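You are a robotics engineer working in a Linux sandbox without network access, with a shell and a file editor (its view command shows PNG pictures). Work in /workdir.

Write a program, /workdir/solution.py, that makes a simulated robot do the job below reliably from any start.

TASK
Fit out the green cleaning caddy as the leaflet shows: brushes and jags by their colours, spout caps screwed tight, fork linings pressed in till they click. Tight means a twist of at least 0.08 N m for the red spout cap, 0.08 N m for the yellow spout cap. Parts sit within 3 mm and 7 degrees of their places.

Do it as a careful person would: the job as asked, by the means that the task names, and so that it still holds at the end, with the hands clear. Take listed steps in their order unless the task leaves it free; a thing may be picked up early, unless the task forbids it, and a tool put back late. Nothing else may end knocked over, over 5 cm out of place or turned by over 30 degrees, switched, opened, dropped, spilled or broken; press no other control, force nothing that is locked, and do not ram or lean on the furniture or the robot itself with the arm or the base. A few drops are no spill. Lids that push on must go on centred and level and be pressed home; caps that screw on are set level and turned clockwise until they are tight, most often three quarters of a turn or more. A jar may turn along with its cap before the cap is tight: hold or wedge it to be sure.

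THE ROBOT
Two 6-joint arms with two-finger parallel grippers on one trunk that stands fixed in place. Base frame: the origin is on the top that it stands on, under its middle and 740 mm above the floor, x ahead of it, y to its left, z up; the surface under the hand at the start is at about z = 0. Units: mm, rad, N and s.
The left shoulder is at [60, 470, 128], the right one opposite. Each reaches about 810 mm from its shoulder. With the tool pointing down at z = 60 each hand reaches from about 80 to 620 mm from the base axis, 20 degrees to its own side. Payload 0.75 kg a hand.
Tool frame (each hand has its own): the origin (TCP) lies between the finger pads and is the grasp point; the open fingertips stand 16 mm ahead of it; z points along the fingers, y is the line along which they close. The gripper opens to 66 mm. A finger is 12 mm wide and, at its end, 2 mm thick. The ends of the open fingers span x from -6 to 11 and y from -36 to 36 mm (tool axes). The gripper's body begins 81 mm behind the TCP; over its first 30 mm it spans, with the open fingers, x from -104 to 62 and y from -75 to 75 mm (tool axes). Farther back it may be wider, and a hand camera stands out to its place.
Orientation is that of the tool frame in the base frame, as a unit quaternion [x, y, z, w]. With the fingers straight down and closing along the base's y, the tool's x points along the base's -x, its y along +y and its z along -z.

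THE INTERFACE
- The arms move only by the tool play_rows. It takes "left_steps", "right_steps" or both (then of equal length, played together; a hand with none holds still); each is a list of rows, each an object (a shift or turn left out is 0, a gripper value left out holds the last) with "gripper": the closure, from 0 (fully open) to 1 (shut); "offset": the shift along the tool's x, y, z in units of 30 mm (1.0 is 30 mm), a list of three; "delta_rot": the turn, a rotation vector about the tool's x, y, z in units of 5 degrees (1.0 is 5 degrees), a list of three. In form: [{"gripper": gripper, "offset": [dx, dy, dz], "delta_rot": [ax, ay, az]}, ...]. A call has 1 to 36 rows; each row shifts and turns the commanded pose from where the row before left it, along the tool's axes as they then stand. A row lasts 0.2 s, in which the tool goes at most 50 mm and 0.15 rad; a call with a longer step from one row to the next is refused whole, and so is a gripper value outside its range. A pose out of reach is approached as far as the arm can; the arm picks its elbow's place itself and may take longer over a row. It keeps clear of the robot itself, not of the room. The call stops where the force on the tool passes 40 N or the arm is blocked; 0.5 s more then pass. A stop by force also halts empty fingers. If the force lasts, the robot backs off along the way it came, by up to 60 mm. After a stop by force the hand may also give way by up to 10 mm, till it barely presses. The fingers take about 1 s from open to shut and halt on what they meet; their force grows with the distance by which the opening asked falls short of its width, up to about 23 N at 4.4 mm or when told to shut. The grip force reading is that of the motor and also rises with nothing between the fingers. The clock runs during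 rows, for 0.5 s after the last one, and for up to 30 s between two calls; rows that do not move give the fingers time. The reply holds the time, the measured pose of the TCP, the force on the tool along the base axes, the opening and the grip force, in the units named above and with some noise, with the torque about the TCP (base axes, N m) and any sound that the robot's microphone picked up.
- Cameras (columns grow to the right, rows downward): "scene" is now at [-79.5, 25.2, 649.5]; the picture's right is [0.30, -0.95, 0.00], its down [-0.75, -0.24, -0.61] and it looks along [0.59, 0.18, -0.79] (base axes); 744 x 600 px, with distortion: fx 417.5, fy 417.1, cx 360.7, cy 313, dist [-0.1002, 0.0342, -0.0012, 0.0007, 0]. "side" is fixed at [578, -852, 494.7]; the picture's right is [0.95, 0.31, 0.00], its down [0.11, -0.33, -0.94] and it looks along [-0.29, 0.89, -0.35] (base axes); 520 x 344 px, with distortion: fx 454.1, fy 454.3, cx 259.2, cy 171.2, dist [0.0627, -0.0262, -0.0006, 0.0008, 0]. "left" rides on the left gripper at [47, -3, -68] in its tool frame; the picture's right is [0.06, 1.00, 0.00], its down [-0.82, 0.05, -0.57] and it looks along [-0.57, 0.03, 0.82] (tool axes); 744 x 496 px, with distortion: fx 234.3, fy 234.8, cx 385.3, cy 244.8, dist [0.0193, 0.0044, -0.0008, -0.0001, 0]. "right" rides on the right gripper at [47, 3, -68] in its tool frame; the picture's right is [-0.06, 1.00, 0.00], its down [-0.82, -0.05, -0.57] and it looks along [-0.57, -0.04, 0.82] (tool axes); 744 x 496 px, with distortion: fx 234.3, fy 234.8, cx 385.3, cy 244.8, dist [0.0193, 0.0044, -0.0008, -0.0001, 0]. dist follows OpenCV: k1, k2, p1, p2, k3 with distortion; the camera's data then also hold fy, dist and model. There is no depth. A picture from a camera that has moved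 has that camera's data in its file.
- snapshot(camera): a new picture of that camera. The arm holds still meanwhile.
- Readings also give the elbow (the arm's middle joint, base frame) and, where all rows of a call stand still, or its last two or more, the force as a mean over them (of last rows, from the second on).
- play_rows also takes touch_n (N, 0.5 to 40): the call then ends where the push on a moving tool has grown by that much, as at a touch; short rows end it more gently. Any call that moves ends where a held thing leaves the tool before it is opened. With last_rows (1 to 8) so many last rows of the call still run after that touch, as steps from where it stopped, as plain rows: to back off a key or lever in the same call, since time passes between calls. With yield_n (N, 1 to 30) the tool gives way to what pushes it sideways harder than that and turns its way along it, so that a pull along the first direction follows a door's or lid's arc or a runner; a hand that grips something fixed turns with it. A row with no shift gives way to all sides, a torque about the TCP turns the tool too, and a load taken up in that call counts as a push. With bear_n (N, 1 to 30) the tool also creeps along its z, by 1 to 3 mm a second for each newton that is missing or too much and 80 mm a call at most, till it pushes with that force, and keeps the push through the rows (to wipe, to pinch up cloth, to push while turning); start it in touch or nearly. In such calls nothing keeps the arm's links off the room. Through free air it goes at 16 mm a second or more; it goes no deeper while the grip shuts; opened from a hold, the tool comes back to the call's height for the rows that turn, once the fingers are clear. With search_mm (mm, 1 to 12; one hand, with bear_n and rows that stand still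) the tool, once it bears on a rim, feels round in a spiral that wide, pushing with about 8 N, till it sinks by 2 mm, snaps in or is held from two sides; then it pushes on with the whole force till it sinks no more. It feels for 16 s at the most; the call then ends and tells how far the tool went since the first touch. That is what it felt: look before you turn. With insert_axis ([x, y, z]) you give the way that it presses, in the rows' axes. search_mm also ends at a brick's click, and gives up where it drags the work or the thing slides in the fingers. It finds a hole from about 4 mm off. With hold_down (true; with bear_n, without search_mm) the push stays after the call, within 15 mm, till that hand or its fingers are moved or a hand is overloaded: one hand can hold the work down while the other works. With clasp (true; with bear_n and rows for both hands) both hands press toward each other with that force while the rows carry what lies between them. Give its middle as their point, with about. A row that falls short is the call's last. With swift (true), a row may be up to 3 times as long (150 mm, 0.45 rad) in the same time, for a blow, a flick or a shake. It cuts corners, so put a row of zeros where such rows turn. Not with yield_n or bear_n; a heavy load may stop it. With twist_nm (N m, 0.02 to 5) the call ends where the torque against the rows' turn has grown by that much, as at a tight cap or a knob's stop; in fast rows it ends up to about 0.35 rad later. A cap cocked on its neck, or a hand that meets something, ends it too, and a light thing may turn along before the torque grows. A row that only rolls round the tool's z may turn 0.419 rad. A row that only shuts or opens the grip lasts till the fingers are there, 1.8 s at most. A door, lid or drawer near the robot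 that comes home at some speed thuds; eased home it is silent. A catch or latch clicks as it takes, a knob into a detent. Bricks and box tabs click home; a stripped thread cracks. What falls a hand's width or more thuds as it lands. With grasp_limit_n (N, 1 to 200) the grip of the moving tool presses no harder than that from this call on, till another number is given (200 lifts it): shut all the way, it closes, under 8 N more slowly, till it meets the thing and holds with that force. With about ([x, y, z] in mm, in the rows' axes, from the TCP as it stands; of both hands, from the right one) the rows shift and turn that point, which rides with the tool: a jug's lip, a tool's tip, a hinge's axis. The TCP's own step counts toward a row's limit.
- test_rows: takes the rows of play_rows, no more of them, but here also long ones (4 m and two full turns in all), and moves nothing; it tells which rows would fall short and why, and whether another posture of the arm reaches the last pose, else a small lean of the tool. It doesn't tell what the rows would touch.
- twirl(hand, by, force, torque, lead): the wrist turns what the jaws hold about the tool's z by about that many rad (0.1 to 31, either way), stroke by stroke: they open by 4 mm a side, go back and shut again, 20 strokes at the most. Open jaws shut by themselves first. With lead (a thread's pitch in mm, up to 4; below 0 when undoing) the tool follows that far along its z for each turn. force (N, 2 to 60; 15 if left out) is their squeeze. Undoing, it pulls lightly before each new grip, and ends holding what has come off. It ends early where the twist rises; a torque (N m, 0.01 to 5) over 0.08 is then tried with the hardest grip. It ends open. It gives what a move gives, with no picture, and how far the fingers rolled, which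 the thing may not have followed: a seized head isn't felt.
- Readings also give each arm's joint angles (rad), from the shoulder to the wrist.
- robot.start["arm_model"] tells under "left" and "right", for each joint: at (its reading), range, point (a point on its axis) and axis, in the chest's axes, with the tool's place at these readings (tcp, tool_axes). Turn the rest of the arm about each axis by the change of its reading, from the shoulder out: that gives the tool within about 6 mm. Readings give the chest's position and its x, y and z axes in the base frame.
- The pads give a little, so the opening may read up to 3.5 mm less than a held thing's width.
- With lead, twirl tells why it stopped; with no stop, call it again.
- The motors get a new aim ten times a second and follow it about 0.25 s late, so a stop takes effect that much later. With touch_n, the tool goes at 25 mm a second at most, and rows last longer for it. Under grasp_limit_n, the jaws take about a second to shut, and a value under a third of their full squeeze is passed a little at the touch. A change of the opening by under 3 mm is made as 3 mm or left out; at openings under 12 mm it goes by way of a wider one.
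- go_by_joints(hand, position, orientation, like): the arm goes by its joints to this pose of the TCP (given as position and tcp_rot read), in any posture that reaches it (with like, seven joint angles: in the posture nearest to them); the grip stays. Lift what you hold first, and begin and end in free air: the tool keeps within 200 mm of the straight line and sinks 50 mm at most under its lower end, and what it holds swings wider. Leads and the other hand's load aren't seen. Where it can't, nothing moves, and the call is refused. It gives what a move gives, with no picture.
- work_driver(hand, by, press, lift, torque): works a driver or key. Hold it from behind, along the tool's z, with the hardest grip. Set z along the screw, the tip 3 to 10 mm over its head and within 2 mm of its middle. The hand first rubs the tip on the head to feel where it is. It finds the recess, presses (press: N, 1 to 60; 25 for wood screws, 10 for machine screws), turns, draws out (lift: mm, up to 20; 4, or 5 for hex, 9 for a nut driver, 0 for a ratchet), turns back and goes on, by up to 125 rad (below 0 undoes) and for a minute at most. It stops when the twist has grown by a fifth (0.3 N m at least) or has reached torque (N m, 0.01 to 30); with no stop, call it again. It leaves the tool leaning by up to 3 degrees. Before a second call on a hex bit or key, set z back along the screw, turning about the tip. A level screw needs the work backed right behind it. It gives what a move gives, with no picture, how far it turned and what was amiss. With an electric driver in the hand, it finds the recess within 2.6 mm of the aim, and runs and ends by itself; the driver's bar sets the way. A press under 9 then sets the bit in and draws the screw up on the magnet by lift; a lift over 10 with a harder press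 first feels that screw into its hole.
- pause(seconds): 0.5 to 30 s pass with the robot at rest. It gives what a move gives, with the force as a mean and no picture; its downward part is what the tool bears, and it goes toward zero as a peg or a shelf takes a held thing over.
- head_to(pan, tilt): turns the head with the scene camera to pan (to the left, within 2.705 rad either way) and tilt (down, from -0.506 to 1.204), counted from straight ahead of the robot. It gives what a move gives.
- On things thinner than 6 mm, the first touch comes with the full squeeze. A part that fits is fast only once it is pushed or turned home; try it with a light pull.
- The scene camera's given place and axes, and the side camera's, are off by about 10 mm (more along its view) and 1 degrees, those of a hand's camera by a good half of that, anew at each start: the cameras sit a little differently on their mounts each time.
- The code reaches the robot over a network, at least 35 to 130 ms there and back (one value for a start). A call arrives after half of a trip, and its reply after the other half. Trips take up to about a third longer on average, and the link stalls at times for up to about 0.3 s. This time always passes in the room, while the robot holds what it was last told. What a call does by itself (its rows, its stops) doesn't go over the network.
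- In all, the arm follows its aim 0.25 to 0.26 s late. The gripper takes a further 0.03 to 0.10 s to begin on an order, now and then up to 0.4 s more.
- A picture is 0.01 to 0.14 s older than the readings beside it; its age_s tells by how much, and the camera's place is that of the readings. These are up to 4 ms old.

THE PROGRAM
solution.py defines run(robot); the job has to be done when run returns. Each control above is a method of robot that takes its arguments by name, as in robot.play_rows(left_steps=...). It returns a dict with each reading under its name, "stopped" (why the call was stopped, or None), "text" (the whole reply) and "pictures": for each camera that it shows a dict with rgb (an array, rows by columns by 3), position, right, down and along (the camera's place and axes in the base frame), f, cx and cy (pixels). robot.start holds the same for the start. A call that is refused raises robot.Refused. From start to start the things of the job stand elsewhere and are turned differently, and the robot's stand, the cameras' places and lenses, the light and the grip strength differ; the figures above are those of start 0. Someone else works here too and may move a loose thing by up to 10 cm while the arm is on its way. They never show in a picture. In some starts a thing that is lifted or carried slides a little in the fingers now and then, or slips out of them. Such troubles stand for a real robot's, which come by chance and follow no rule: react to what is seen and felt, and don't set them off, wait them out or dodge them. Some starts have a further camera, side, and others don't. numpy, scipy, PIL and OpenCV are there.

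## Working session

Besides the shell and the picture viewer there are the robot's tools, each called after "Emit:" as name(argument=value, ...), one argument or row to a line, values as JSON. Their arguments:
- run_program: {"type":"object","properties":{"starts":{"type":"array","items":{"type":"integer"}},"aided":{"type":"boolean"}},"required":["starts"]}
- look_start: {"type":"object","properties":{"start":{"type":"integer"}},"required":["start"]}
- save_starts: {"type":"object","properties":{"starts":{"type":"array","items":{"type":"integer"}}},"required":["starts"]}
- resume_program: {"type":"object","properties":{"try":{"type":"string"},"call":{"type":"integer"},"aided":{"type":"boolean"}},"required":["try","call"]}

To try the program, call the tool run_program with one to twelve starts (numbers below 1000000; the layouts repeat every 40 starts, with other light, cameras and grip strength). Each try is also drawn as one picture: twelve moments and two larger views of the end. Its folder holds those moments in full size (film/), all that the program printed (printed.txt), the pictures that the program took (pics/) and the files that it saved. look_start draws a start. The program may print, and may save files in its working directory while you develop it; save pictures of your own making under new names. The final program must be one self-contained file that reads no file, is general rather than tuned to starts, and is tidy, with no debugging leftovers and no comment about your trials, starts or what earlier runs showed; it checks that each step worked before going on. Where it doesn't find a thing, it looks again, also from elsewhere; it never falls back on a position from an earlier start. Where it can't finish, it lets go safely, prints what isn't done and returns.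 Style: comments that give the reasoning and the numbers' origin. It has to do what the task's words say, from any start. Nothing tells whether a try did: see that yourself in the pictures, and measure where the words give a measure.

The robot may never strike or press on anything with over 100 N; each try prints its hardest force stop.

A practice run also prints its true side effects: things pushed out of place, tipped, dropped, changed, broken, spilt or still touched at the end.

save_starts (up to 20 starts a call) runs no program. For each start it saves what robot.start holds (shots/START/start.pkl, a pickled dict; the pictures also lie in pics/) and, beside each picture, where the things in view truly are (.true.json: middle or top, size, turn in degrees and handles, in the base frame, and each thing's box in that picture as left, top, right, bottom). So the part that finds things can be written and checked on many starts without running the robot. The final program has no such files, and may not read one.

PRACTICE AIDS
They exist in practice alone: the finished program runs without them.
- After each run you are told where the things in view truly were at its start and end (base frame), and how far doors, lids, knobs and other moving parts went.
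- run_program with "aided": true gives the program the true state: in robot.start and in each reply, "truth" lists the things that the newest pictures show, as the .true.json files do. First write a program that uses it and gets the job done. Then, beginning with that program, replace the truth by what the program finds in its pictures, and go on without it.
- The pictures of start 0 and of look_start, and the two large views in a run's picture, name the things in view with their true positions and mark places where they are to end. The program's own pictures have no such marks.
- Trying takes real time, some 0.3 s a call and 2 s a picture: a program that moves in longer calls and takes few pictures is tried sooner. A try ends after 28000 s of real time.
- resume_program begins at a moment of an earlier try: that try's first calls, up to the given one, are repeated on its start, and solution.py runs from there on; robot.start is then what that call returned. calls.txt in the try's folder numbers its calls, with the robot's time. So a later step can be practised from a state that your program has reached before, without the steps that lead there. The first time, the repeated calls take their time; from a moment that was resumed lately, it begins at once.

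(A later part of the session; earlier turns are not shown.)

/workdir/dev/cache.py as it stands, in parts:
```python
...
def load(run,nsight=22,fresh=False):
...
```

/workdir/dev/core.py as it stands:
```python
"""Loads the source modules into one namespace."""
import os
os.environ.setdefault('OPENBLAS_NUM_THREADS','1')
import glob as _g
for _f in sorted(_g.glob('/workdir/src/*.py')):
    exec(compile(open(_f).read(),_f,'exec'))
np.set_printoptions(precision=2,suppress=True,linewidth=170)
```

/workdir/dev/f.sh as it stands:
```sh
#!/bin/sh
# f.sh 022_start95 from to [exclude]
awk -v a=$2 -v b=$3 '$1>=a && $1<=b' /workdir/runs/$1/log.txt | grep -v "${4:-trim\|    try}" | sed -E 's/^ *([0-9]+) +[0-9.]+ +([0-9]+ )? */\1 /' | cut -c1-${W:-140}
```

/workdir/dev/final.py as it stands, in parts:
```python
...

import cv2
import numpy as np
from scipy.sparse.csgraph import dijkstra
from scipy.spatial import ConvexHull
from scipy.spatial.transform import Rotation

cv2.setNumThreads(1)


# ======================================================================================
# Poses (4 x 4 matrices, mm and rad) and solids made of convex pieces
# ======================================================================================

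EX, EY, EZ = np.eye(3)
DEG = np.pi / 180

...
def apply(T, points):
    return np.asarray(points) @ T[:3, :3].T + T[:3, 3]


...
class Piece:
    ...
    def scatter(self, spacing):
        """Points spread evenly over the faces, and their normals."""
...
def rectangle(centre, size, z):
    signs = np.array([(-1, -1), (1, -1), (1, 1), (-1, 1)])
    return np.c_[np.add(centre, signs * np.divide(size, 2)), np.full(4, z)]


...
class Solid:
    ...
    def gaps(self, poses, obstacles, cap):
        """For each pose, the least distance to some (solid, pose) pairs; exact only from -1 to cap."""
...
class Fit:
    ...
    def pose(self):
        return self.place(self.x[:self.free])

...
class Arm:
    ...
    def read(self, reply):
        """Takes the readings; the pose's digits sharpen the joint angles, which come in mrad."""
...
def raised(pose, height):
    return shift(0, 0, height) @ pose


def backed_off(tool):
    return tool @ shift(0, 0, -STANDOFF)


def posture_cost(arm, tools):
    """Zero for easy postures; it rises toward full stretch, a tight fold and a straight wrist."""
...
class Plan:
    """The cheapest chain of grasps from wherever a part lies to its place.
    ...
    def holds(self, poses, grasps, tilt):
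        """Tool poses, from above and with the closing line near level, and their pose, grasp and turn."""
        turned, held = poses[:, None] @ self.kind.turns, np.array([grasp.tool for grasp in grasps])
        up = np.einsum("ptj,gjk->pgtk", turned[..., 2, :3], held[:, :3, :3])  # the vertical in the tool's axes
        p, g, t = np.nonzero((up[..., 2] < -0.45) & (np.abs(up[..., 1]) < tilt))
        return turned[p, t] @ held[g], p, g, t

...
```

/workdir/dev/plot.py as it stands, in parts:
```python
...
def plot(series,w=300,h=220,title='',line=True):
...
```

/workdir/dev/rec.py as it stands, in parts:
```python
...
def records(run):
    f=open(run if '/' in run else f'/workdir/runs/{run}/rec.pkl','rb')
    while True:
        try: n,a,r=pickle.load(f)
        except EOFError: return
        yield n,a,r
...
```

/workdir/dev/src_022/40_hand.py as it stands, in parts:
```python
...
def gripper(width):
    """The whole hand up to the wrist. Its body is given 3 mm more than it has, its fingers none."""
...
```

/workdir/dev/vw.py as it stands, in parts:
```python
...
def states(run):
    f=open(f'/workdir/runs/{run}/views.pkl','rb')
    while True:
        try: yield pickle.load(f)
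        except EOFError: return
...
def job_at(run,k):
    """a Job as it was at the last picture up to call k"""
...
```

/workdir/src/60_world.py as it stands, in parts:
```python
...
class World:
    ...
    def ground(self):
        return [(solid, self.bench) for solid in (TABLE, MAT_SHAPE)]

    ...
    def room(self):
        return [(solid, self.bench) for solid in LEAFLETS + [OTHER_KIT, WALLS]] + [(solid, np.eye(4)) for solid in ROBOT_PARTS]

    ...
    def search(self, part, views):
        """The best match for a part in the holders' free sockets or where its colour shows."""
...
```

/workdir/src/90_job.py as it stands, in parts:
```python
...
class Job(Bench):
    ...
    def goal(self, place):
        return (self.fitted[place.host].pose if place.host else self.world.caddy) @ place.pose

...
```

```bash
cd /workdir/dev; cat g3.py; cat t2.py | head -50
```

```text
"""usage: g3.py 0171:192 ... overlay of all known parts; optional goal overlay"""
from vw import *
ims=[];L=[];z=float(os.environ.get('Z',1));n=int(os.environ.get('N',2));W=int(os.environ.get('PW',1200))
for a in sys.argv[1:]:
    run,ks=a.split(':');ks=list(map(int,ks.split(',')));run=run[:3]+'_start'+run[3:]
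    have=[d['k'] for d in states(run)];ks=[max(h for h in have if h<=k) for k in ks]
    for v in views(run,lambda d:d['k'] in ks):
        o=[Outline(v,KINDS[v.held].solid,v.tool@v.grip)] if v.held else []
        o+=[Outline(v,KINDS[nm].solid,P,[t for t in others(v) if t[1] is not P],150) for nm,P,pl in v.parts if P is not None]
        w,h=W/n/z,W/1.5/n/z;cy=248 if z<1 else 190
        ims.append(draw(v,outlines=o,f=z,crop=(372-w/2,cy-h/2,372+w/2,cy+h/2),g=.55));L.append('%s %d'%(run[:3]+run[9:],v.k))
mont(ims,n,'a',L)
"""planner on the true layouts"""
from core import *
import os,time,sys,types,json,glob,rec,live,core
NAMES={'three colour tip block':BLOCK,'patch tin':TIN,'brass rod guide':GUIDE,'wooden rod handle':HANDLE,'caddy fork':FORK,'orange fork lining':LINING,'square solvent bottle':SOLVENT,'square oil bottle':OIL,'red spout cap':RED_CAP,'yellow spout cap':YELLOW_CAP}
for c in JAGS: NAMES[c+' bore brush']=BRUSHES[c];NAMES[c+' patch jag']=JAGS[c]
def truth(s): return list({(t['name'],tuple(t['centre'])):t for f in glob.glob(f'/workdir/shots/{s}/pics/*.true.json') for t in json.load(open(f))['things']}.values())
def caddy_of(s): return shift(310,190+min(t['centre'][1] for t in truth(s) if t['name']=='caddy fork')-425,0)
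def world_of(s):
    C=caddy_of(s);A={h:Arm(rec.Replay('016_start40'),h) for h in HANDS};W=World(types.SimpleNamespace(caddy=C,arms=A),list(leaflet()));W.surveyed=True
    for t in truth(s):
        k=NAMES[t['name']];p=next(p for p in W.parts if p.kind is k and p.pose is None)
        R=rot_z(t['yaw']*DEG)@(rot_z(np.pi/2) if k in(BLOCK,FORK,LINING) else np.eye(4))
        if t['tilt']>45: R=rot_z((t['yaw']+24.5+90)*DEG)@FLAT if k is LINING else rot_z((t['yaw']+90+float(os.environ.get('DY',0)))*DEG)@ON_SIDE
        p.pose=shift(*(t['centre']-apply(R,k.solid.centre)))@R
    for k,xy in((RED_CAP,(60,-240)),(YELLOW_CAP,(10,-290)),(LINING,(175,385))):
        for p in W.parts:
            if p.kind is k and p.pose is None: p.pose=C@k.laid(rot_z(s)@(FLAT if k is LINING else ON_SIDE),xy,12)
    return W,A
def desc(T): return '(%d,%d,%d t%d)'%(*T[:3,3],np.degrees(angle_between(T[:3,2],-EZ)))
if __name__=='__main__':
  for s in map(int,sys.argv[1:]):
    W,A=world_of(s);done={};t0=time.time();tr=0
    def home(h): A[h].q=inverse(h,shift(330,SHOULDER[h][1],280)@DOWN)
    for pl in W.places:
        part=next(p for p in W.parts if p.kind is pl.kind and p.place is None);goal=(done[pl.host].pose if pl.host else W.caddy)@pl.pose;t=time.time();o=[]
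        try:
            for n in range(5):
                plan=Plan(W,A,part,pl,goal);pk=plan.pick()
                if pk is None:
                    h=plan.hindrance()
                    if h is None: raise Setback('no grasp')
                    p2=h;h=p2.part;pk=p2.pick();pk.arm.grip,pk.arm.pinch=inv(pk.grasp.tool),pk.grasp.pinch;h.pose=p2.destination(pk.arm)[0];o.append('moved '+h.kind.name);continue
                tot,arm,g,tool,op,sk,lf=pk
                r=route(W,arm,backed_off(tool),gripper(op));arm.grip,arm.pinch=inv(g.tool),g.pinch
                dest,fin=plan.destination(arm)
                arm.q=inverse(arm.hand,raised(tool,part.kind.sunk+18))
                body=Solid(gripper(g.pinch.width).pieces+part.kind.solid.moved(inv(g.tool)).pieces)
                r2=route(W,arm,raised(dest,pl.depth+9 if fin else 20)@g.tool,body,[part])
                o.append('%s%s>%s c%.1f z%d s%d'%(arm.hand[0],desc(tool),desc(dest@g.tool),tot,g.pinch.point[2],round(sk/DEG)))
                part.pose=dest;arm.q=inverse(arm.hand,backed_off(dest@g.tool))
                if arm.hand=='right': home('right')
                if fin: break
        except Setback as e: o.append('FAIL '+str(e));home('left')
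        part.pose=goal;part.place=pl;done[pl.name]=part
        if len(sys.argv)<3 or 'FAIL' in o[-1] or len(o)>2: print(s,pl.name,' | '.join(o),'%.1fs'%(time.time()-t),flush=True)
```

```bash
cd /workdir/dev; Z=1.0 N=3 PW=1500 python3 g3.py 023116:630,643,647 023117:673,686,690; grep -h "survey\|mount" ../runs/023_start11[67]/log.txt; ./f.sh 023_start116 540 830 'feel\|pick\|confirm\|together\|shifted\|shut\|at part\|released\|grip\|loose' | cut -c1-140
```

```text
   7    7.8     1 mount 0.96 [-0.75 -1.6   0.04  0.    0.01 -0.  ]
  27   35.3     3 mount 0.97 [ 5.7  -4.68  4.43 -0.   -0.    0.  ]
  74   87.4     7 survey 20 (-3.5,-0.6,0.0 t0.0 a0 y0.3)
   7    7.6     1 mount 0.97 [ 4.2  -1.59  1.89 -0.   -0.   -0.  ]
  27   34.3     3 mount 0.95 [ 0.51  0.61 -2.78 -0.01 -0.   -0.  ]
  74   84.0     8 survey 21 (-4.5,-1.9,0.0 t0.0 a0 y-0.5)
543 trim 0.62 125 [0.04 0.78 0.05] [-0.04  0.1   0.1 ] 0.15
549 trim 0.55 63 [-0.    0.27  0.5 ] [-0.17 -0.25 -0.13] 0.01
553 carry True (283.7,37.2,18.0 t0.0 a0 y-90.3) (283.7,39.0,77.1 t31.0 a-90 y-90.3)
556 trim 0.96 127 [ 0.22 -0.37 -0.13] [ 0.12 -0.05 -0.01] -0.01
572 down True [-0.6 0.1 0.1 | -0.1 0.2 0.5] [1.  0.3 0.8]
577 trim 0.99 118 [-0.06 -0.14 -0.16] [ 0.18 -0.09 -0.05] -0.00
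577 inspect 0.79 [0.5 -2.4 -2.4 | 1.0 0.2 0.6] (280.7,35.0,55.6 t1.0 a-80 y-89.4) err -0.3,-3.0,-2.4 t0
577 ===== red cap
583 trim 0.61 188 [0.89 0.05 1.12] [ 0.05 -0.25  0.17] 0.43
586 trim 0.57 227 [-0.5   1.1   0.32] [ 0.11 -0.34 -0.05] 0.11
592 trim 0.71 225 [ 0.74 -1.43  0.85] [ 0.08  0.37 -0.46] 0.01
597 carry False (299.8,-124.3,25.5 t90.0 a75 y75.0) (303.5,-110.5,37.2 t0.4 a74 y75.0)
600 trim 0.78 141 [ 0.92  1.66 -0.09] [ 0.09  0.02 -0.09] -0.28
609 trim 0.82 207 [ 0.73  0.94 -0.11] [ 0.12  0.   -0.08] -0.19
615 trim 0.87 200 [ 0.37 -0.43 -0.91] [0.68 0.03 0.04] -0.30
621 trim 0.90 48 [0.   0.72 0.57] [ 0.1  -0.07  0.08] -0.02
626 carry True (352.1,98.8,96.8 t0.0 a0 y-150.3) (358.3,102.4,113.8 t58.9 a-150 y-150.3)
630 trim 0.71 223 [-0.34 -0.55 -1.32] [-0.19  0.01 -0.05] 0.05
630 host 0.71 263 [-0.16  0.31  0.38] [ 0.46 -1.13 -0.21]
638 down True [-0.4 -0.6 0.8 | 0.1 0.2 0.0] [-4.7  1.8  1.2]
643 trim 0.77 248 [-0.83 -0.4  -0.35] [-0.2  -0.1   0.15] -0.02
643 inspect 0.90 [7.8 2.9 1.0 | -0.3 0.0 7.9] (353.7,102.5,118.2 t1.1 a-161 y-141.7)
643 inspect 0.89 [8.0 3.0 1.0 | 0.0 -0.4 2.6] (353.8,102.5,118.2 t1.6 a-159 y-147.0)
643 SETBACK the red cap does not sit in its place
647 trim 0.87 336 [-0.45 -0.31 -0.56] [ 0.13 -0.11  0.13] 0.22
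653 trim 0.99 209 [-0.09  0.3  -0.19] [-0.06 -0.06  0.02] 0.04
658 carry True (350.3,98.5,97.2 t1.2 a-157 y44.5) (352.0,100.3,117.1 t1.0 a17 y44.5)
661 trim 0.92 152 [ 0.04 -0.08 -0.28] [0.12 0.03 0.04] 0.01
661 host 0.24 33 [ 0.08 -0.21 -0.03] [0.12 0.06 0.1 ]
683 down False [4.2 -7.0 21.6 | 0.4 0.7 0.0] [ 2.9 -5.   3. ]
686 trim 0.93 148 [ 0.03 -0.02 -0.14] [0.14 0.04 0.05] 0.02
686 host 0.21 32 [ 0.84 -0.74  0.07] [0.25 0.3  0.1 ]
708 down False [0.3 -8.5 15.1 | 1.4 1.8 0.0] [ 2.1 -6.   4.6]
710 trim 0.94 150 [-0.11  0.17 -0.24] [0.06 0.01 0.11] 0.04
710 host 0.30 90 [-0.21 -0.17  0.01] [ 0.11 -0.1   0.41]
746 down False [-3.4 -14.1 15.8 | 1.3 1.6 0.0] [ 3.5 -3.2  4.6]
749 trim 1.00 245 [-0.38 -0.17 -0.31] [-0.   -0.03 -0.01] -0.01
749 host 0.13 17 [ 0.2  -0.41  0.04] [ 0.22  0.1  -0.02]
771 down False [6.7 0.2 22.3 | 2.9 1.8 0.1] [ 2.8 -2.5  4.1]
772 SETBACK the red cap does not go in
775 trim 0.37 22 [ 0.    0.23 -0.26] [ 0.07 -0.06 -0.05] 0.01
777 STOP play_rows stopped in row 2 (left hand): the force on the tool changed by as much as was asked; the commanded pose now lies on the r
780 STOP play_rows stopped in row 4 (left hand): the force on the tool changed by as much as was asked; the commanded pose now lies on the r
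785 trim 1.00 45 [-0.   -0.49  0.43] [-0.15 -0.01 -0.01] -0.02
789 trim 0.85 41 [-0.28 -0.6   0.54] [-0.18  0.03 -0.1 ] -0.00
791 trim 0.85 45 [-0.39 -0.64  0.55] [-0.2   0.05 -0.05] 0.00
798 SETBACK the fingers did not get round the red cap
801 trim 0.42 48 [ 0.02  0.6  -0.45] [ 0.18 -0.72 -0.93] 0.02
807 trim 0.77 13 [ 0.    0.5  -0.57] [0.16 0.01 0.01] 0.02
812 carry True (350.3,98.5,97.2 t1.2 a-157 y-135.5) (348.1,96.5,117.1 t1.1 a18 y-135.5)
815 trim 0.94 198 [ 0.22  0.01 -0.48] [-0.06  0.16  0.08] -0.03
815 host 0.29 28 [-0.41  0.29  0.09] [-0.13 -0.2   0.04]
823 down True [-1.0 0.6 -7.1 | 0.1 0.1 0.0] [ 1.3 -1.8  0.8]
828 trim 0.98 237 [-0.   -0.15 -0.09] [-0.08  0.13  0.05] -0.01
828 inspect 0.48 [0.6 0.0 1.2 | -0.1 -2.0 -0.2] (345.8,99.6,118.4 t3.1 a-173 y-135.9)
828 inspect 0.54 [2.4 1.7 0.8 | 0.5 -10.2 -8.4] (344.7,101.4,117.6 t11.3 a-179 y-144.6)
828 SETBACK the red cap does not sit in its place
```

View /workdir/pics/a.png

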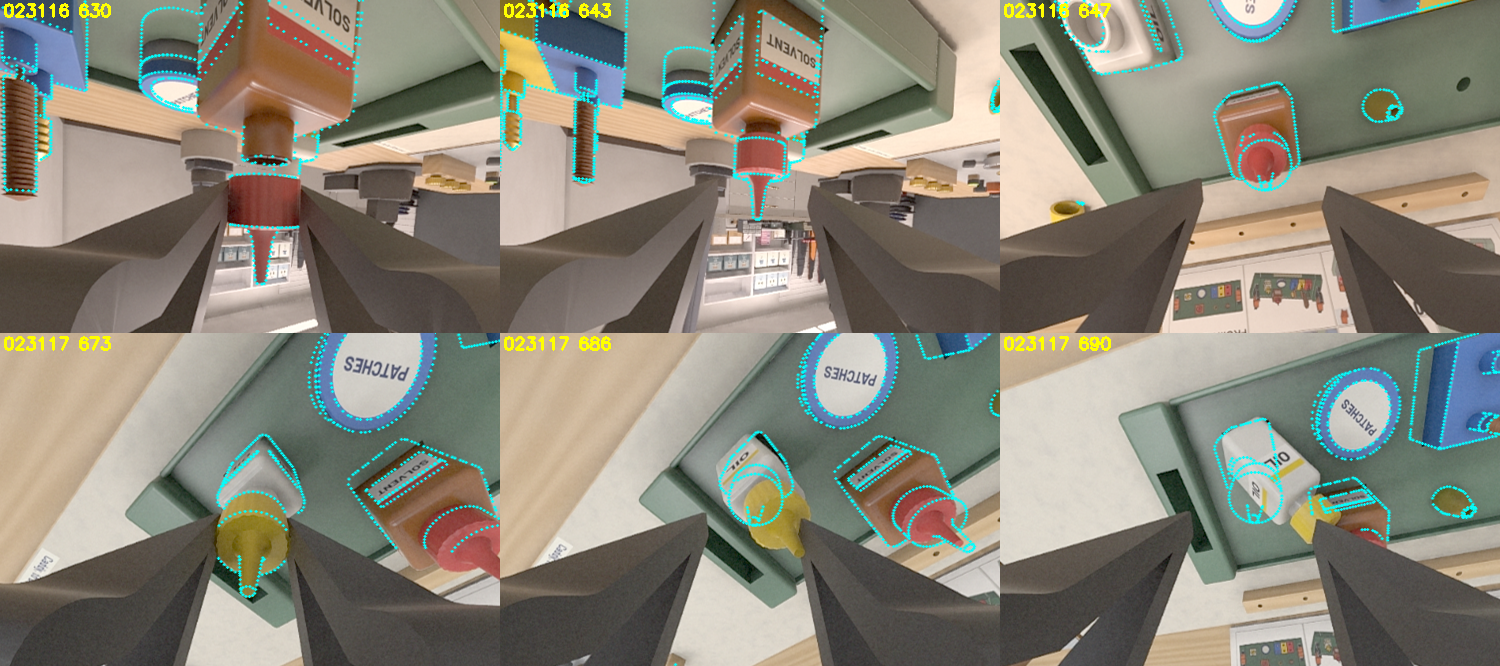

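```bash
cd /workdir/dev; cat > rd.py <<'E'
"""rd.py run from to: readings"""
import sys,rec,numpy as np
run,a,b=sys.argv[1],int(sys.argv[2]),int(sys.argv[3]);h=sys.argv[4] if len(sys.argv)>4 else 'left'
for k,(n,args,r) in enumerate(rec.records(run)):
    if k>b: break
    if k>=a and n!='test_rows':
        rows=args.get(h+'_steps') or []
        g=[x['gripper'] for x in rows if 'gripper' in x]
        s=np.round(sum((np.array(x.get('offset',[0,0,0]))*30 for x in rows),np.zeros(3)),1)
        print(k,n,len(rows),np.round(g,2),s,'|',r.get('t'),r.get(h+'_position'),r.get(h+'_contact_force'),r.get(h+'_grip_width'),r.get(h+'_grasp_force'),r.get('heard') or '',(r.get('stopped') or '')[:40])
E
python3 rd.py 023_start117 666 690; Z=2 N=3 PW=1500 python3 g3.py 023117:667,673,686
```

```text
666 play_rows 5 [] [ 0.6 -0.5  8.1] | 885.4 [246.6, 563.7, 33.2] [0.7, 0.0, 2.1] 48.8 0.1  
667 snapshot 0 [] [0. 0. 0.] | None None None None None  
668 play_rows 1 [1.] [0. 0. 0.] | 886.8 [246.4, 563.6, 33.0] [0.4, 0.9, 3.6] 25.4 25.2  
670 play_rows 5 [] [ -1.3   5.1 -23.6] | 888.4 [245.9, 563.5, 50.3] [1.1, -0.8, -2.5] 25.4 24.9  
672 play_rows 22 [] [-362.  -292.6  -64.6] | 893.6 [276.2, 80.9, 126.9] [0.8, -0.4, 0.6] 25.4 24.9  
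673 snapshot 0 [] [0. 0. 0.] | None None None None None  
674 play_rows 3 [] [-1.2  2.2  4.8] | 894.9 [279.3, 81.9, 122.3] [0.2, -0.5, 1.5] 25.4 25.1  
675 play_rows 2 [] [-0.4 -2.  -6.4] | 895.9 [278.9, 81.7, 122.2] [-0.4, 0.3, 0.0] 25.4 24.5  
676 play_rows 2 [] [ 1.3  0.3 10.1] | 896.8 [279.0, 81.3, 118.5] [0.9, -1.5, 2.0] 25.4 24.5  
677 play_rows 2 [] [-0.1  0.2  0.8] | 897.8 [278.8, 81.4, 117.0] [-0.9, 0.4, 0.5] 25.4 25.0  
678 play_rows 2 [] [0.1 0.2 4.2] | 898.8 [278.8, 81.9, 113.7] [0.7, -0.2, 0.8] 25.4 24.9  
679 play_rows 2 [] [0.  0.1 2.9] | 899.7 [279.0, 81.4, 110.5] [0.8, -0.6, 1.8] 25.4 25.2  
680 play_rows 2 [] [-0.   0.1  1. ] | 900.7 [279.0, 81.3, 110.3] [-1.3, -0.3, 7.8] 25.4 25.1  
681 play_rows 4 [] [-0.3 -2.6 -9.9] | 902.0 [278.4, 82.2, 110.7] [0.3, -0.1, -0.2] 25.4 25.5  
682 go_by_joints 0 [] [0. 0. 0.] | 902.8 [278.4, 82.3, 110.8] [1.0, -0.2, -1.7] 25.4 25.2  
683 play_rows 1 [0.44] [0. 0. 0.] | 903.8 [278.0, 83.0, 110.9] [-1.1, 1.9, -1.5] 36.3 0.1  
685 play_rows 7 [] [ -1.9  -1.1 -52.6] | 905.8 [278.1, 82.4, 153.2] [-0.4, 0.9, -2.6] 36.3 0.0  
686 snapshot 0 [] [0. 0. 0.] | None None None None None  
688 play_rows 6 [] [ -7.   10.6 -11.3] | 908.4 [288.4, 87.8, 165.6] [1.7, -0.7, -1.4] 36.3 0.1  
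689 play_rows 1 [0.26] [0. 0. 0.] | 909.4 [288.6, 87.8, 166.1] [0.7, -2.7, -0.8] 48.4 0.1  
690 snapshot 0 [] [0. 0. 0.] | None None None None None  
```

View /workdir/pics/a.png

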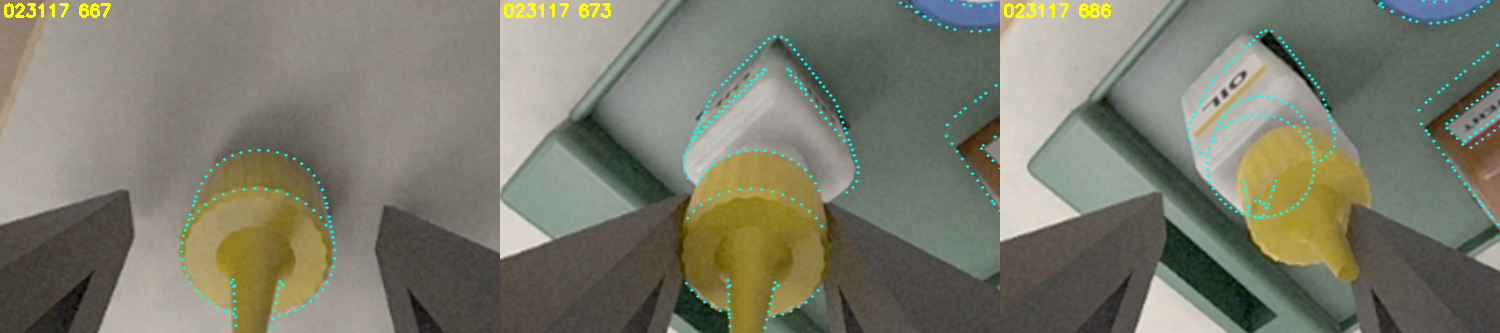

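```bash
cd /workdir/dev; Z=1.2 N=3 PW=1500 python3 g3.py 023116:661,775,815 02241:235,245,250; ./f.sh 022_start41 195 260 'trim\|feel' | cut -c1-140;  ./f.sh 023_start116 1445 1760 'trim\|feel\|try\|pick\|together\|shifted\|at part\|grip\|loose\|released' | cut -c1-140 | tail -42
```

```text
195 inspect 0.70 [-2.1 0.6 2.7 | -0.4 -0.1 -2.1] (346.2,150.7,119.1 t0.0 a-58 y-77.1)
195 inspect 0.85 [-0.5 0.0 -4.7 | -0.6 -0.3 -3.7] (347.7,150.2,111.8 t0.3 a143 y-78.7)
198 STOP twirl the twist at the wrist rose to the torque asked for
198 twirl 0.09 2 [0.6 0.7 -0.9 | 0.4 0.1 -13.3] [-0.07, -0.03, 0.02] 41.3 
203 inspect 0.72 [-0.7 0.7 -0.7 | 1.7 2.0 7.2] (348.4,150.1,115.8 t3.1 a-41 y-67.8)
207 twirl -4.99 3 [-2.8 -1.5 -0.8 | -0.0 -0.1 105.7] [-0.1, -0.05, 0.03] 40.4 
213 twirl -4.99 3 [-1.1 -1.0 2.8 | 0.0 0.0 105.1] [-0.08, -0.02, 0.0] 41.0 
218 twirl -4.99 3 [-0.1 -2.0 2.7 | 0.3 0.3 105.2] [-0.01, 0.07, 0.03] 39.7 
222 SETBACK the red cap does not get tight
222 pick red cap left 0.3 (350.9,155.4,116.6 t0.5 a101 y-44.2) (0, 0, 10) 48.7 skew0
225 confirm red cap 0.84 (348.1,149.6,117.1 t0.3 a164 y-77.5)
225 pick red cap left -0.7 (350.7,155.1,117.1 t0.3 a-14 y-46.8) (0, 0, 10) 48.7 skew0
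230 at part [-0.2 0.1 -0.0 | 0.0 0.1 0.2]
231 confirm red cap 0.81 (348.5,149.3,115.7 t0.9 a-43 y-76.3)
231 together 2 0.86 (348.2,149.5,116.2 t0.3 a-63 y-76.3)
231 shifted [-0.1 0.1 0.9 | 0.1 0.5 0.0]
233 shut 26.0 of 26.7 [0.8 -0.1 0.1 | 0.1 -0.8 0.2]
235 carry True (348.7,157.8,96.5 t0.5 a-74 y-44.2) (351.3,155.2,116.6 t0.4 a-11 y-44.2)
237 grip 0.82 0.81 [-0.6 0.1 0.2 | -0.1 0.2 -0.1] [-1.8 0.5 2.2 | 0.3 4.1 0.4]
237 host 0.94 35 [ 0.05 -0.17 -0.03] [0.2  0.16 0.48]
247 down True [-0.2 0.5 -0.0 | -0.0 -0.0 -0.0] [-1.3  1.3 -0.5]
249 released [-0.2 -0.1 -0.2 | 0.0 -0.0 0.0]
252 inspect 0.83 [-1.2 0.7 0.8 | -0.4 -0.5 2.2] (347.2,150.3,117.3 t0.3 a-127 y-42.9)
255 host 0.91 49 [-0.28  0.54 -0.08] [-0.17 -0.06 -0.39]
258 twirl 4.99 3 [2.3 -2.4 0.3 | -0.3 0.1 -105.7] [0.06, -0.02, -0.01] 41.3 
1654 detect red cap 0.43 (296.5,239.5,73.6 t64.4 a42 y42.1)
1654 detect red cap 0.43 (296.5,239.5,73.6 t64.4 a42 y42.1)
1654 inspect 0.79 [1.8 -0.6 -2.2 | -0.1 -1.3 -0.1] (348.9,99.4,58.8 t1.3 a177 y-0.1) err 0.9,0.4,-2.2 t0
1654 ===== red cap
1657 detect red cap 0.72 (267.6,239.5,74.6 t89.9 a175 y175.7)
1660 detect red cap 0.93 (257.9,399.4,25.4 t89.4 a-78 y-78.0)
1664 confirm red cap 0.91 (257.0,398.8,25.0 t88.1 a-78 y-78.0)
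1670 confirm red cap 0.84 (257.4,398.6,26.0 t88.9 a-78 y-78.2)
1672 shut 25.9 of 26.7 [0.2 0.0 -0.2 | 0.0 -3.7 0.1]
1674 carry False (270.7,459.8,25.5 t90.0 a14 y-165.0) (277.9,461.8,35.2 t3.7 a-165 y-165.0)
1688 confirm red cap 0.90 (284.4,465.1,25.2 t86.5 a15 y-164.8)
1692 confirm red cap 0.93 (283.9,465.0,25.0 t87.8 a15 y-165.0)
1698 confirm red cap 0.86 (284.2,465.5,25.4 t87.4 a15 y-165.0)
1700 shut 25.9 of 26.7 [0.3 0.2 -0.4 | 0.0 0.4 0.2]
1702 carry True (352.1,98.8,96.8 t0.0 a0 y-135.3) (355.3,102.0,115.7 t44.6 a-135 y-135.3)
1705 host 0.83 278 [ 0.68 -0.44 -0.27] [ 0.53 -0.41 -0.01]
1713 down True [-2.2 0.8 0.2 | -0.3 0.1 -0.0] [-2.4  1.5  2.6]
1718 inspect 0.90 [1.2 2.1 0.6 | 0.9 -1.8 1.3] (348.6,100.5,117.1 t2.7 a-145 y-134.0)
1722 host 0.96 32 [-0.2   0.79 -0.35] [-0.37 -0.09  0.29]
1729 twirl 4.99 3 [1.2 -0.9 -1.4 | 0.3 0.2 -105.5] [-0.04, 0.06, 0.0] 39.6 
1735 twirl 4.99 3 [-1.0 -0.4 -4.6 | -0.1 -0.3 -105.3] [-0.11, -0.06, 0.02] 62.2 
1740 STOP twirl the twist at the wrist rose to the torque asked for
1740 twirl 2.86 3 [0.4 0.4 -1.0 | -0.1 -0.3 -103.7] [-0.09, 0.0, 0.01] 41.4 
1745 inspect 0.82 [1.0 0.5 -2.7 | 1.9 -2.0 -4.9] (347.9,99.9,113.5 t3.3 a-142 y-140.2)
1755 final tip block 3 0.97
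1755 final brass guide 3 0.81
1755 final patch tin 3 0.87
1755 final red jag 2 0.82
1755 final yellow jag 3 0.82
1755 final blue jag 3 0.85
1755 final red brush 2 0.77
1755 final yellow brush 2 0.80
1755 final blue brush 3 0.84
1755 final oil bottle 2 0.70
1755 final yellow cap 2 0.91
1755 final rod handle 3 0.83
1755 final left fork 1 0.58
1755 final right fork 2 0.81
1755 final left lining 1 0.94
1755 final right lining 2 0.95
1755 final solvent bottle 2 0.73
1755 final red cap 2 0.80
```

View /workdir/pics/a.png

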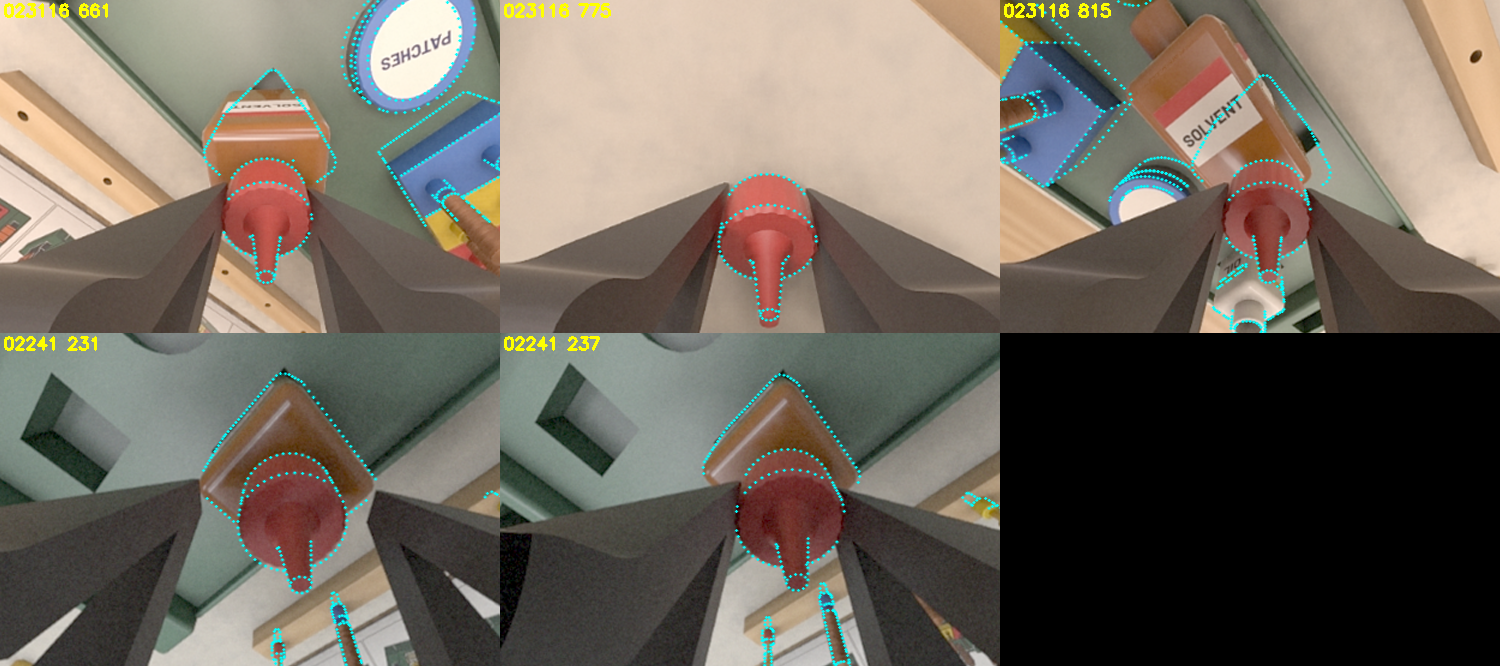

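```bash
cd /workdir/dev; Z=1 N=2 PW=1300 python3 g3.py 023113:522,526; cat ../src/40_hand.py; cat > d5.py <<'E'
from vw import *
import core
job=job_at('023_start113',524);W=job.world
cap=next(p for p in W.parts if p.kind.name=='red cap')
if cap.pose is None: cap.pose=[P for d in states('023_start113') if d['k']<=513 for n,P,_ in d['parts'] if n=='red cap' and P is not None][-1]
print(apply(inv(W.bench),cap.middle),cap.pose[:3,2])
pl=job.PL['red cap'];plan=core.Plan(W,job.arms,cap,pl,job.goal(pl))
print('to goal',np.sort(plan.to_goal)[:5])
grasps=cap.kind.grasps
tools,_,g,_=plan.holds(cap.pose[None],grasps,0.75)
things=W.things([cap])+W.room()
for spare in (22,9,5):
  rows=[]
  for T,k in zip(tools,g):
    op=grasps[k].pinch.width+spare;G=gripper(op)
    rows.append([grasps[k].pinch.point[2],*T[:3,2],G.gaps(T[None],W.ground(),12)[0]+3.5,min(G.gaps(X[None],things,12)[0] for X in(T,backed_off(T),raised(T,18))),G.gaps(T[None],[(CADDY,W.caddy)],12)[0]]+[posture_cost(a,np.array([T,backed_off(T),raised(T,18)])).max() for a in job.arms.values()])
  R=np.array(rows);m=np.minimum(R[:,4],R[:,5]+1)-100*~np.isfinite(R[:,-2:]).any(1);print(spare);print(R[np.argsort(-m)[:5]])
E
python3 d5.py
```

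```text
# ======================================================================================
# The gripper's shape, measured in the hand cameras' pictures (tool frame)
# ======================================================================================

FULL_OPENING = 66.0


class Setback(Exception):
    """A step did not come off; the job looks again and has another go at it."""


def finger_lines(width):
    """Stretches of the fingers' outline as their own camera sees it, y counted out from the pad."""
    stretches = [((14.56, 15.5, -15), (8.38, 1.8, 16), -0.45, 0.93), ((8.04, 0, 16.08), (-1.56, 0, 16.19), 0.15, 0.85),
                 ((-1.56, 0, 16.19), (-21.69, 5.56, -40), 0.05, 1.1), ((-8.89, 19.85, -30), (-0.15, 9.75, -5), -0.2, 0.2),
                 ((3.11, 1.87, -5), (10.19, 6.34, -43.7), 0.65, 0.93)]
    marks = []
    for side in (1, -1):
        for a, b, *ends in stretches:
            points = np.add(a, np.outer(ends[::side], np.subtract(b, a))) + (0, width / 2, 0)
            marks.append(Mark(points * (1, side, 1), (0.57, 0, -0.82)))
    return Solid([box((0, 1), (0, 1), (-300, -299))], marks, spacing=1.0)


@functools.lru_cache(maxsize=None)
def fingers(width):
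    """Both fingers, a little generous, for what they hide in a picture."""
    blade = [(9, 0, 17), (-2, 0, 17), (9, 2.5, 17), (-2, 2.5, 17), (22, 25, -45), (26, 5, -45), (-24, 5, -45), (-22, 25, -45)]
    root = list(itertools.product((-26, 30), (5, 32), (-40, -66)))
    return Solid([Piece(np.add(corners, (0, width / 2, 0)) * (1, side, 1))
                  for corners in (blade, root) for side in (1, -1)], spacing=50)


@functools.lru_cache(maxsize=None)
def gripper(width):
    """The whole hand up to the wrist. Its body is given 3 mm more than it has, its fingers none."""
    blade = [(8.5, 0, 16), (-2, 0, 16), (8.5, 2.3, 16), (-2, 2.3, 16), (23, 27, -45), (29, 6, -45), (-24, 6, -45), (-21, 27, -45)]
    root = list(itertools.product((-24, 29), (6, 28), (-45, -70)))
    jaws = [Piece(np.add(corners, (0, width / 2, 0)) * (1, side, 1)) for corners in (blade, root) for side in (1, -1)]
    rail, motor = box((-24, 28), (-78, 78), (-67, -103)), box((-60, 25), (-23, 23), (-82, -165))
    cameras = [box((25, 66), (-10, 10), (-66, -95)), box((-115, -57), (-28, 28), (-89, -141))]
    return Solid(jaws + [rail, motor, box((-40, 40), (-40, 40), (-150, -240))] + cameras)
[ 103.79 -170.09   25.41] [-0.12 -0.99  0.01]
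to goal [0.27 0.55 0.94 1.05 1.4 ]
22
[[10.   -0.26  0.02 -0.97  4.12 -3.05 -3.05  0.     inf]
 [10.   -0.26  0.02 -0.97  4.12 -3.05 -3.05  0.     inf]
 [10.   -0.28 -0.48 -0.83  2.26 -3.56 -3.56  0.     inf]
 [10.   -0.06 -0.5  -0.86  8.89 -3.67 -3.67  0.     inf]
 [10.   -0.06 -0.5  -0.86  9.14 -4.1  -4.1   0.     inf]]
9
[[10.   -0.1   0.72 -0.69  3.78  0.61  0.61   inf  0.9 ]
 [10.   -0.   -0.01 -1.   10.82 -1.04 -1.04  0.     inf]
 [10.   -0.   -0.01 -1.   10.82 -1.04 -1.04  0.     inf]
 [10.   -0.22  0.28 -0.93  4.68 -1.13  1.41  0.92   inf]
 [10.   -0.22  0.28 -0.93  4.8  -1.13  1.41  0.98   inf]]
5
[[10.   -0.1   0.72 -0.69  4.29  2.47  2.47   inf  0.9 ]
 [10.   -0.22  0.28 -0.93  5.2   0.72  3.26  0.92   inf]
 [10.   -0.22  0.28 -0.93  5.32  0.72  3.26  0.98   inf]
 [10.   -0.06 -0.5  -0.86  8.89 -1.29 -1.29  0.     inf]
 [10.   -0.06 -0.5  -0.86  9.14 -1.72 -1.72  0.     inf]]
```

View /workdir/pics/a.png

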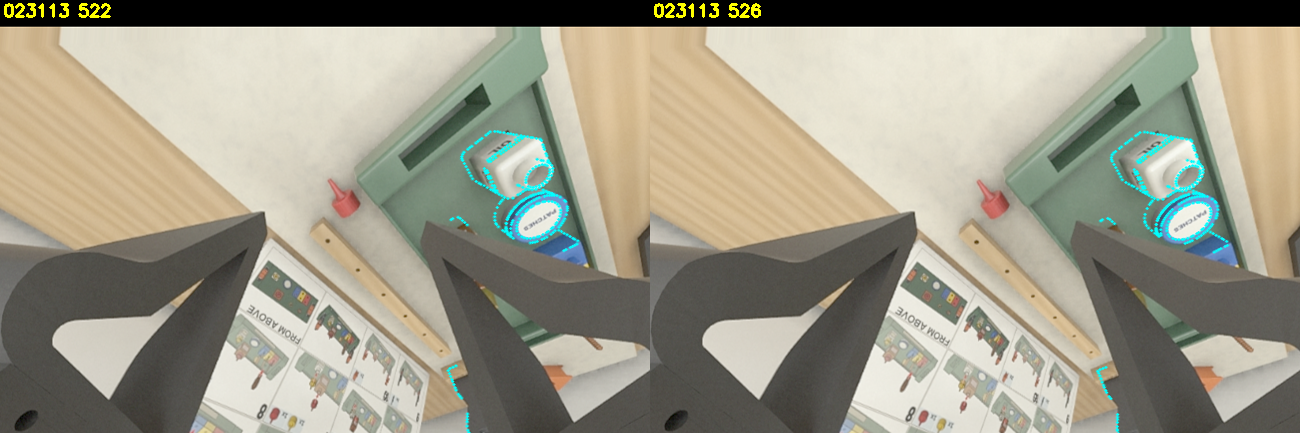

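```bash
cd /workdir/dev; cat p2.py; cat > c5.py <<'E'
"""where loose things were first detected (bench frame), over all runs"""
import glob,re,json,numpy as np,collections
R=collections.defaultdict(dict)
for d in sorted(glob.glob('/workdir/runs/0[12]*_start*')):
    s=int(d.split('start')[1])%40
    if int(d[14:17])<16: continue
    T=[t for f in glob.glob(f'/workdir/shots/{s}/pics/*.true.json') for t in json.load(open(f))['things']]
    y0=190+min(t['centre'][1] for t in T if t['name']=='caddy fork')-425
    try: L=open(d+'/log.txt').read().split('=====')[0]
    except: continue
    for m in re.finditer(r'detect (.*?) (0\.\d\d) \((.*?),(.*?),(.*?) t(.*?) ',L):
        if float(m[2])>.65 and not re.search('jag|brush|handle|^fork$',m[1]): R[m[1]][s,round(float(m[3])/40) if 'lining' in m[1] else 0]=(float(m[3])-310,float(m[4])-y0,float(m[5]),float(m[6]),y0)
import matplotlib;matplotlib.use('Agg');import matplotlib.pyplot as P
P.figure(figsize=(13,7))
for k,v in R.items():
    A=np.array(list(v.values()));P.scatter(A[:,1],A[:,0],label=k,s=20+60*(A[:,3]>45));print(k,len(A),'lying',(A[:,3]>45).sum(),collections.Counter(A[:,4]))
for x,y in(((-75,75),(-179,179)),((134,156),(-160,160)),((-113,194),(-429,428)),((90,180),(219,321)),((87,114),(-408,-382))):
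    P.plot([y[0],y[1],y[1],y[0],y[0]],[x[0],x[0],x[1],x[1],x[0]],'k')
P.gca().set_aspect(1);P.gca().invert_xaxis();P.legend();P.tight_layout();P.savefig('/workdir/pics/a.png',dpi=90)
E
python3 c5.py
```

```text
from vw import *
from core import *
import sys
def why(job,part,spare=9,top=8):
    W=job.world;plan=Plan(W,job.arms,part);grasps=part.kind.grasps
    tools,_,g,_=plan.holds(part.pose[None],grasps,0.75)
    op=np.array([min(66,x.pinch.width+spare) for x in grasps])[g]
    for arm in job.arms.values():
        pc=posture_cost(arm,np.array([tools,backed_off(tools),raised(tools,W.sunk(part)+18)])).max(0);ok=np.flatnonzero(np.isfinite(pc))
        print(arm.hand,len(tools),'posture ok',len(ok),'sunk',W.sunk(part))
        rows=[]
        for k in ok:
            obs=[('ground',W.ground(),3.5)]+[('thing%d'%i,[t],1) for i,t in enumerate(W.things([part]))]+[('room%d'%i,[t],1) for i,t in enumerate(W.room())]
            G=[(min(gripper(op[k]).gaps(np.array([tools[k]] if n=='ground' else [tools[k],backed_off(tools[k]),raised(tools[k],18)]),o,12))+b,n) for n,o,b in obs]+[(arm_gaps(W,arm,arm.inverse(tools[k:k+1]))[0],'arm')]
            G.sort();rows.append((G[0][0],'%s z%d lean %d pc%.1f'%(grasps[g[k]].pinch.axis.round(1),grasps[g[k]].pinch.point[2],np.degrees(angle_between(tools[k,:3,2],-EZ)),pc[k]),[(round(a,1),n) for a,n in G[:2]]))
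        for r in sorted(rows,key=lambda r:-r[0])[:top]: print('  ',*r[1:])
if __name__=='__main__':
  for a in sys.argv[1:]:
    s,k,name=a.split(':');job=job_at('017_start'+s,int(k))
    for part in [p for p in job.world.parts if p.kind.name==name and not p.place and p.pose is not None]:
        print('==',a,part.middle.round(),part.pose[:3,2].round(2));why(job,part,top=4)Traceback (most recent call last):
  File "/workdir/dev/c5.py", line 13, in <module>
    import matplotlib;matplotlib.use('Agg');import matplotlib.pyplot as P
    ^^^^^^^^^^^^^^^^^
ModuleNotFoundError: No module named 'matplotlib'
```

View /workdir/pics/a.png

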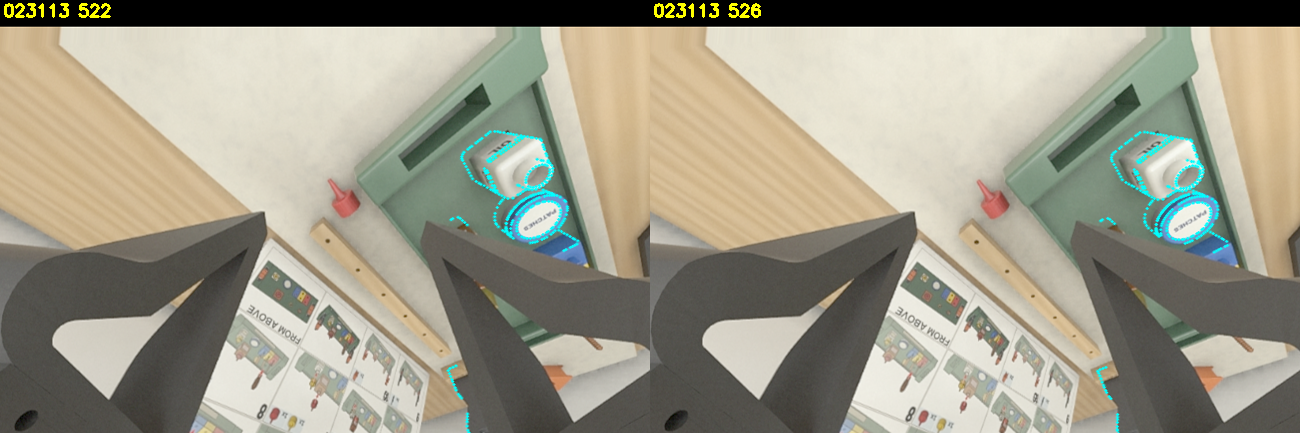

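```bash
cd /workdir/dev; python3 - <<'E'
s=open('c5.py').read();s=s[:s.index('import matplotlib')]+'''
import cv2
def board():
    im=np.full((700,1100,3),255,np.uint8)
    for x,y in(((-75,75),(-179,179)),((134,156),(-160,160)),((-113,194),(-429,428)),((90,180),(219,321)),((87,114),(-408,-382)),((198,204),(-215,215))):
        cv2.rectangle(im,px(x[0],y[0]),px(x[1],y[1]),(0,0,0),1)
    return im
def px(x,y): return int(520-y),int(350-x)
if __name__=='__main__':
    im=board();C={'red cap':(0,0,255),'yellow cap':(0,200,220),'brass guide':(40,120,160),'patch tin':(255,0,0),'solvent bottle':(0,60,120),'oil bottle':(150,150,150),'tip block':(0,160,0),'fork lining':(0,140,255)}
    for k,v in R.items():
        A=np.array(list(v.values()));print(k,len(A),'lying',(A[:,3]>45).sum(),dict(collections.Counter(A[:,4])))
        for a in A: cv2.circle(im,px(*a[:2]),7,C[k],2 if a[3]>45 else -1)
    cv2.imwrite('/workdir/pics/a.png',im)
'''
open('c5.py','w').write(s)
E
python3 c5.py
```

```text
solvent bottle 39 lying 12 {np.float64(190.0): 22, np.float64(140.0): 4, np.float64(290.0): 10, np.float64(240.0): 3}
fork lining 80 lying 57 {np.float64(190.0): 44, np.float64(140.0): 8, np.float64(290.0): 20, np.float64(240.0): 8}
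tip block 40 lying 0 {np.float64(190.0): 22, np.float64(140.0): 4, np.float64(290.0): 10, np.float64(240.0): 4}
red cap 40 lying 40 {np.float64(190.0): 22, np.float64(140.0): 4, np.float64(290.0): 10, np.float64(240.0): 4}
yellow cap 40 lying 39 {np.float64(190.0): 22, np.float64(140.0): 4, np.float64(290.0): 10, np.float64(240.0): 4}
patch tin 40 lying 0 {np.float64(190.0): 22, np.float64(140.0): 4, np.float64(290.0): 10, np.float64(240.0): 4}
brass guide 39 lying 2 {np.float64(190.0): 21, np.float64(140.0): 4, np.float64(290.0): 10, np.float64(240.0): 4}
oil bottle 40 lying 5 {np.float64(190.0): 22, np.float64(140.0): 4, np.float64(290.0): 10, np.float64(240.0): 4}
```

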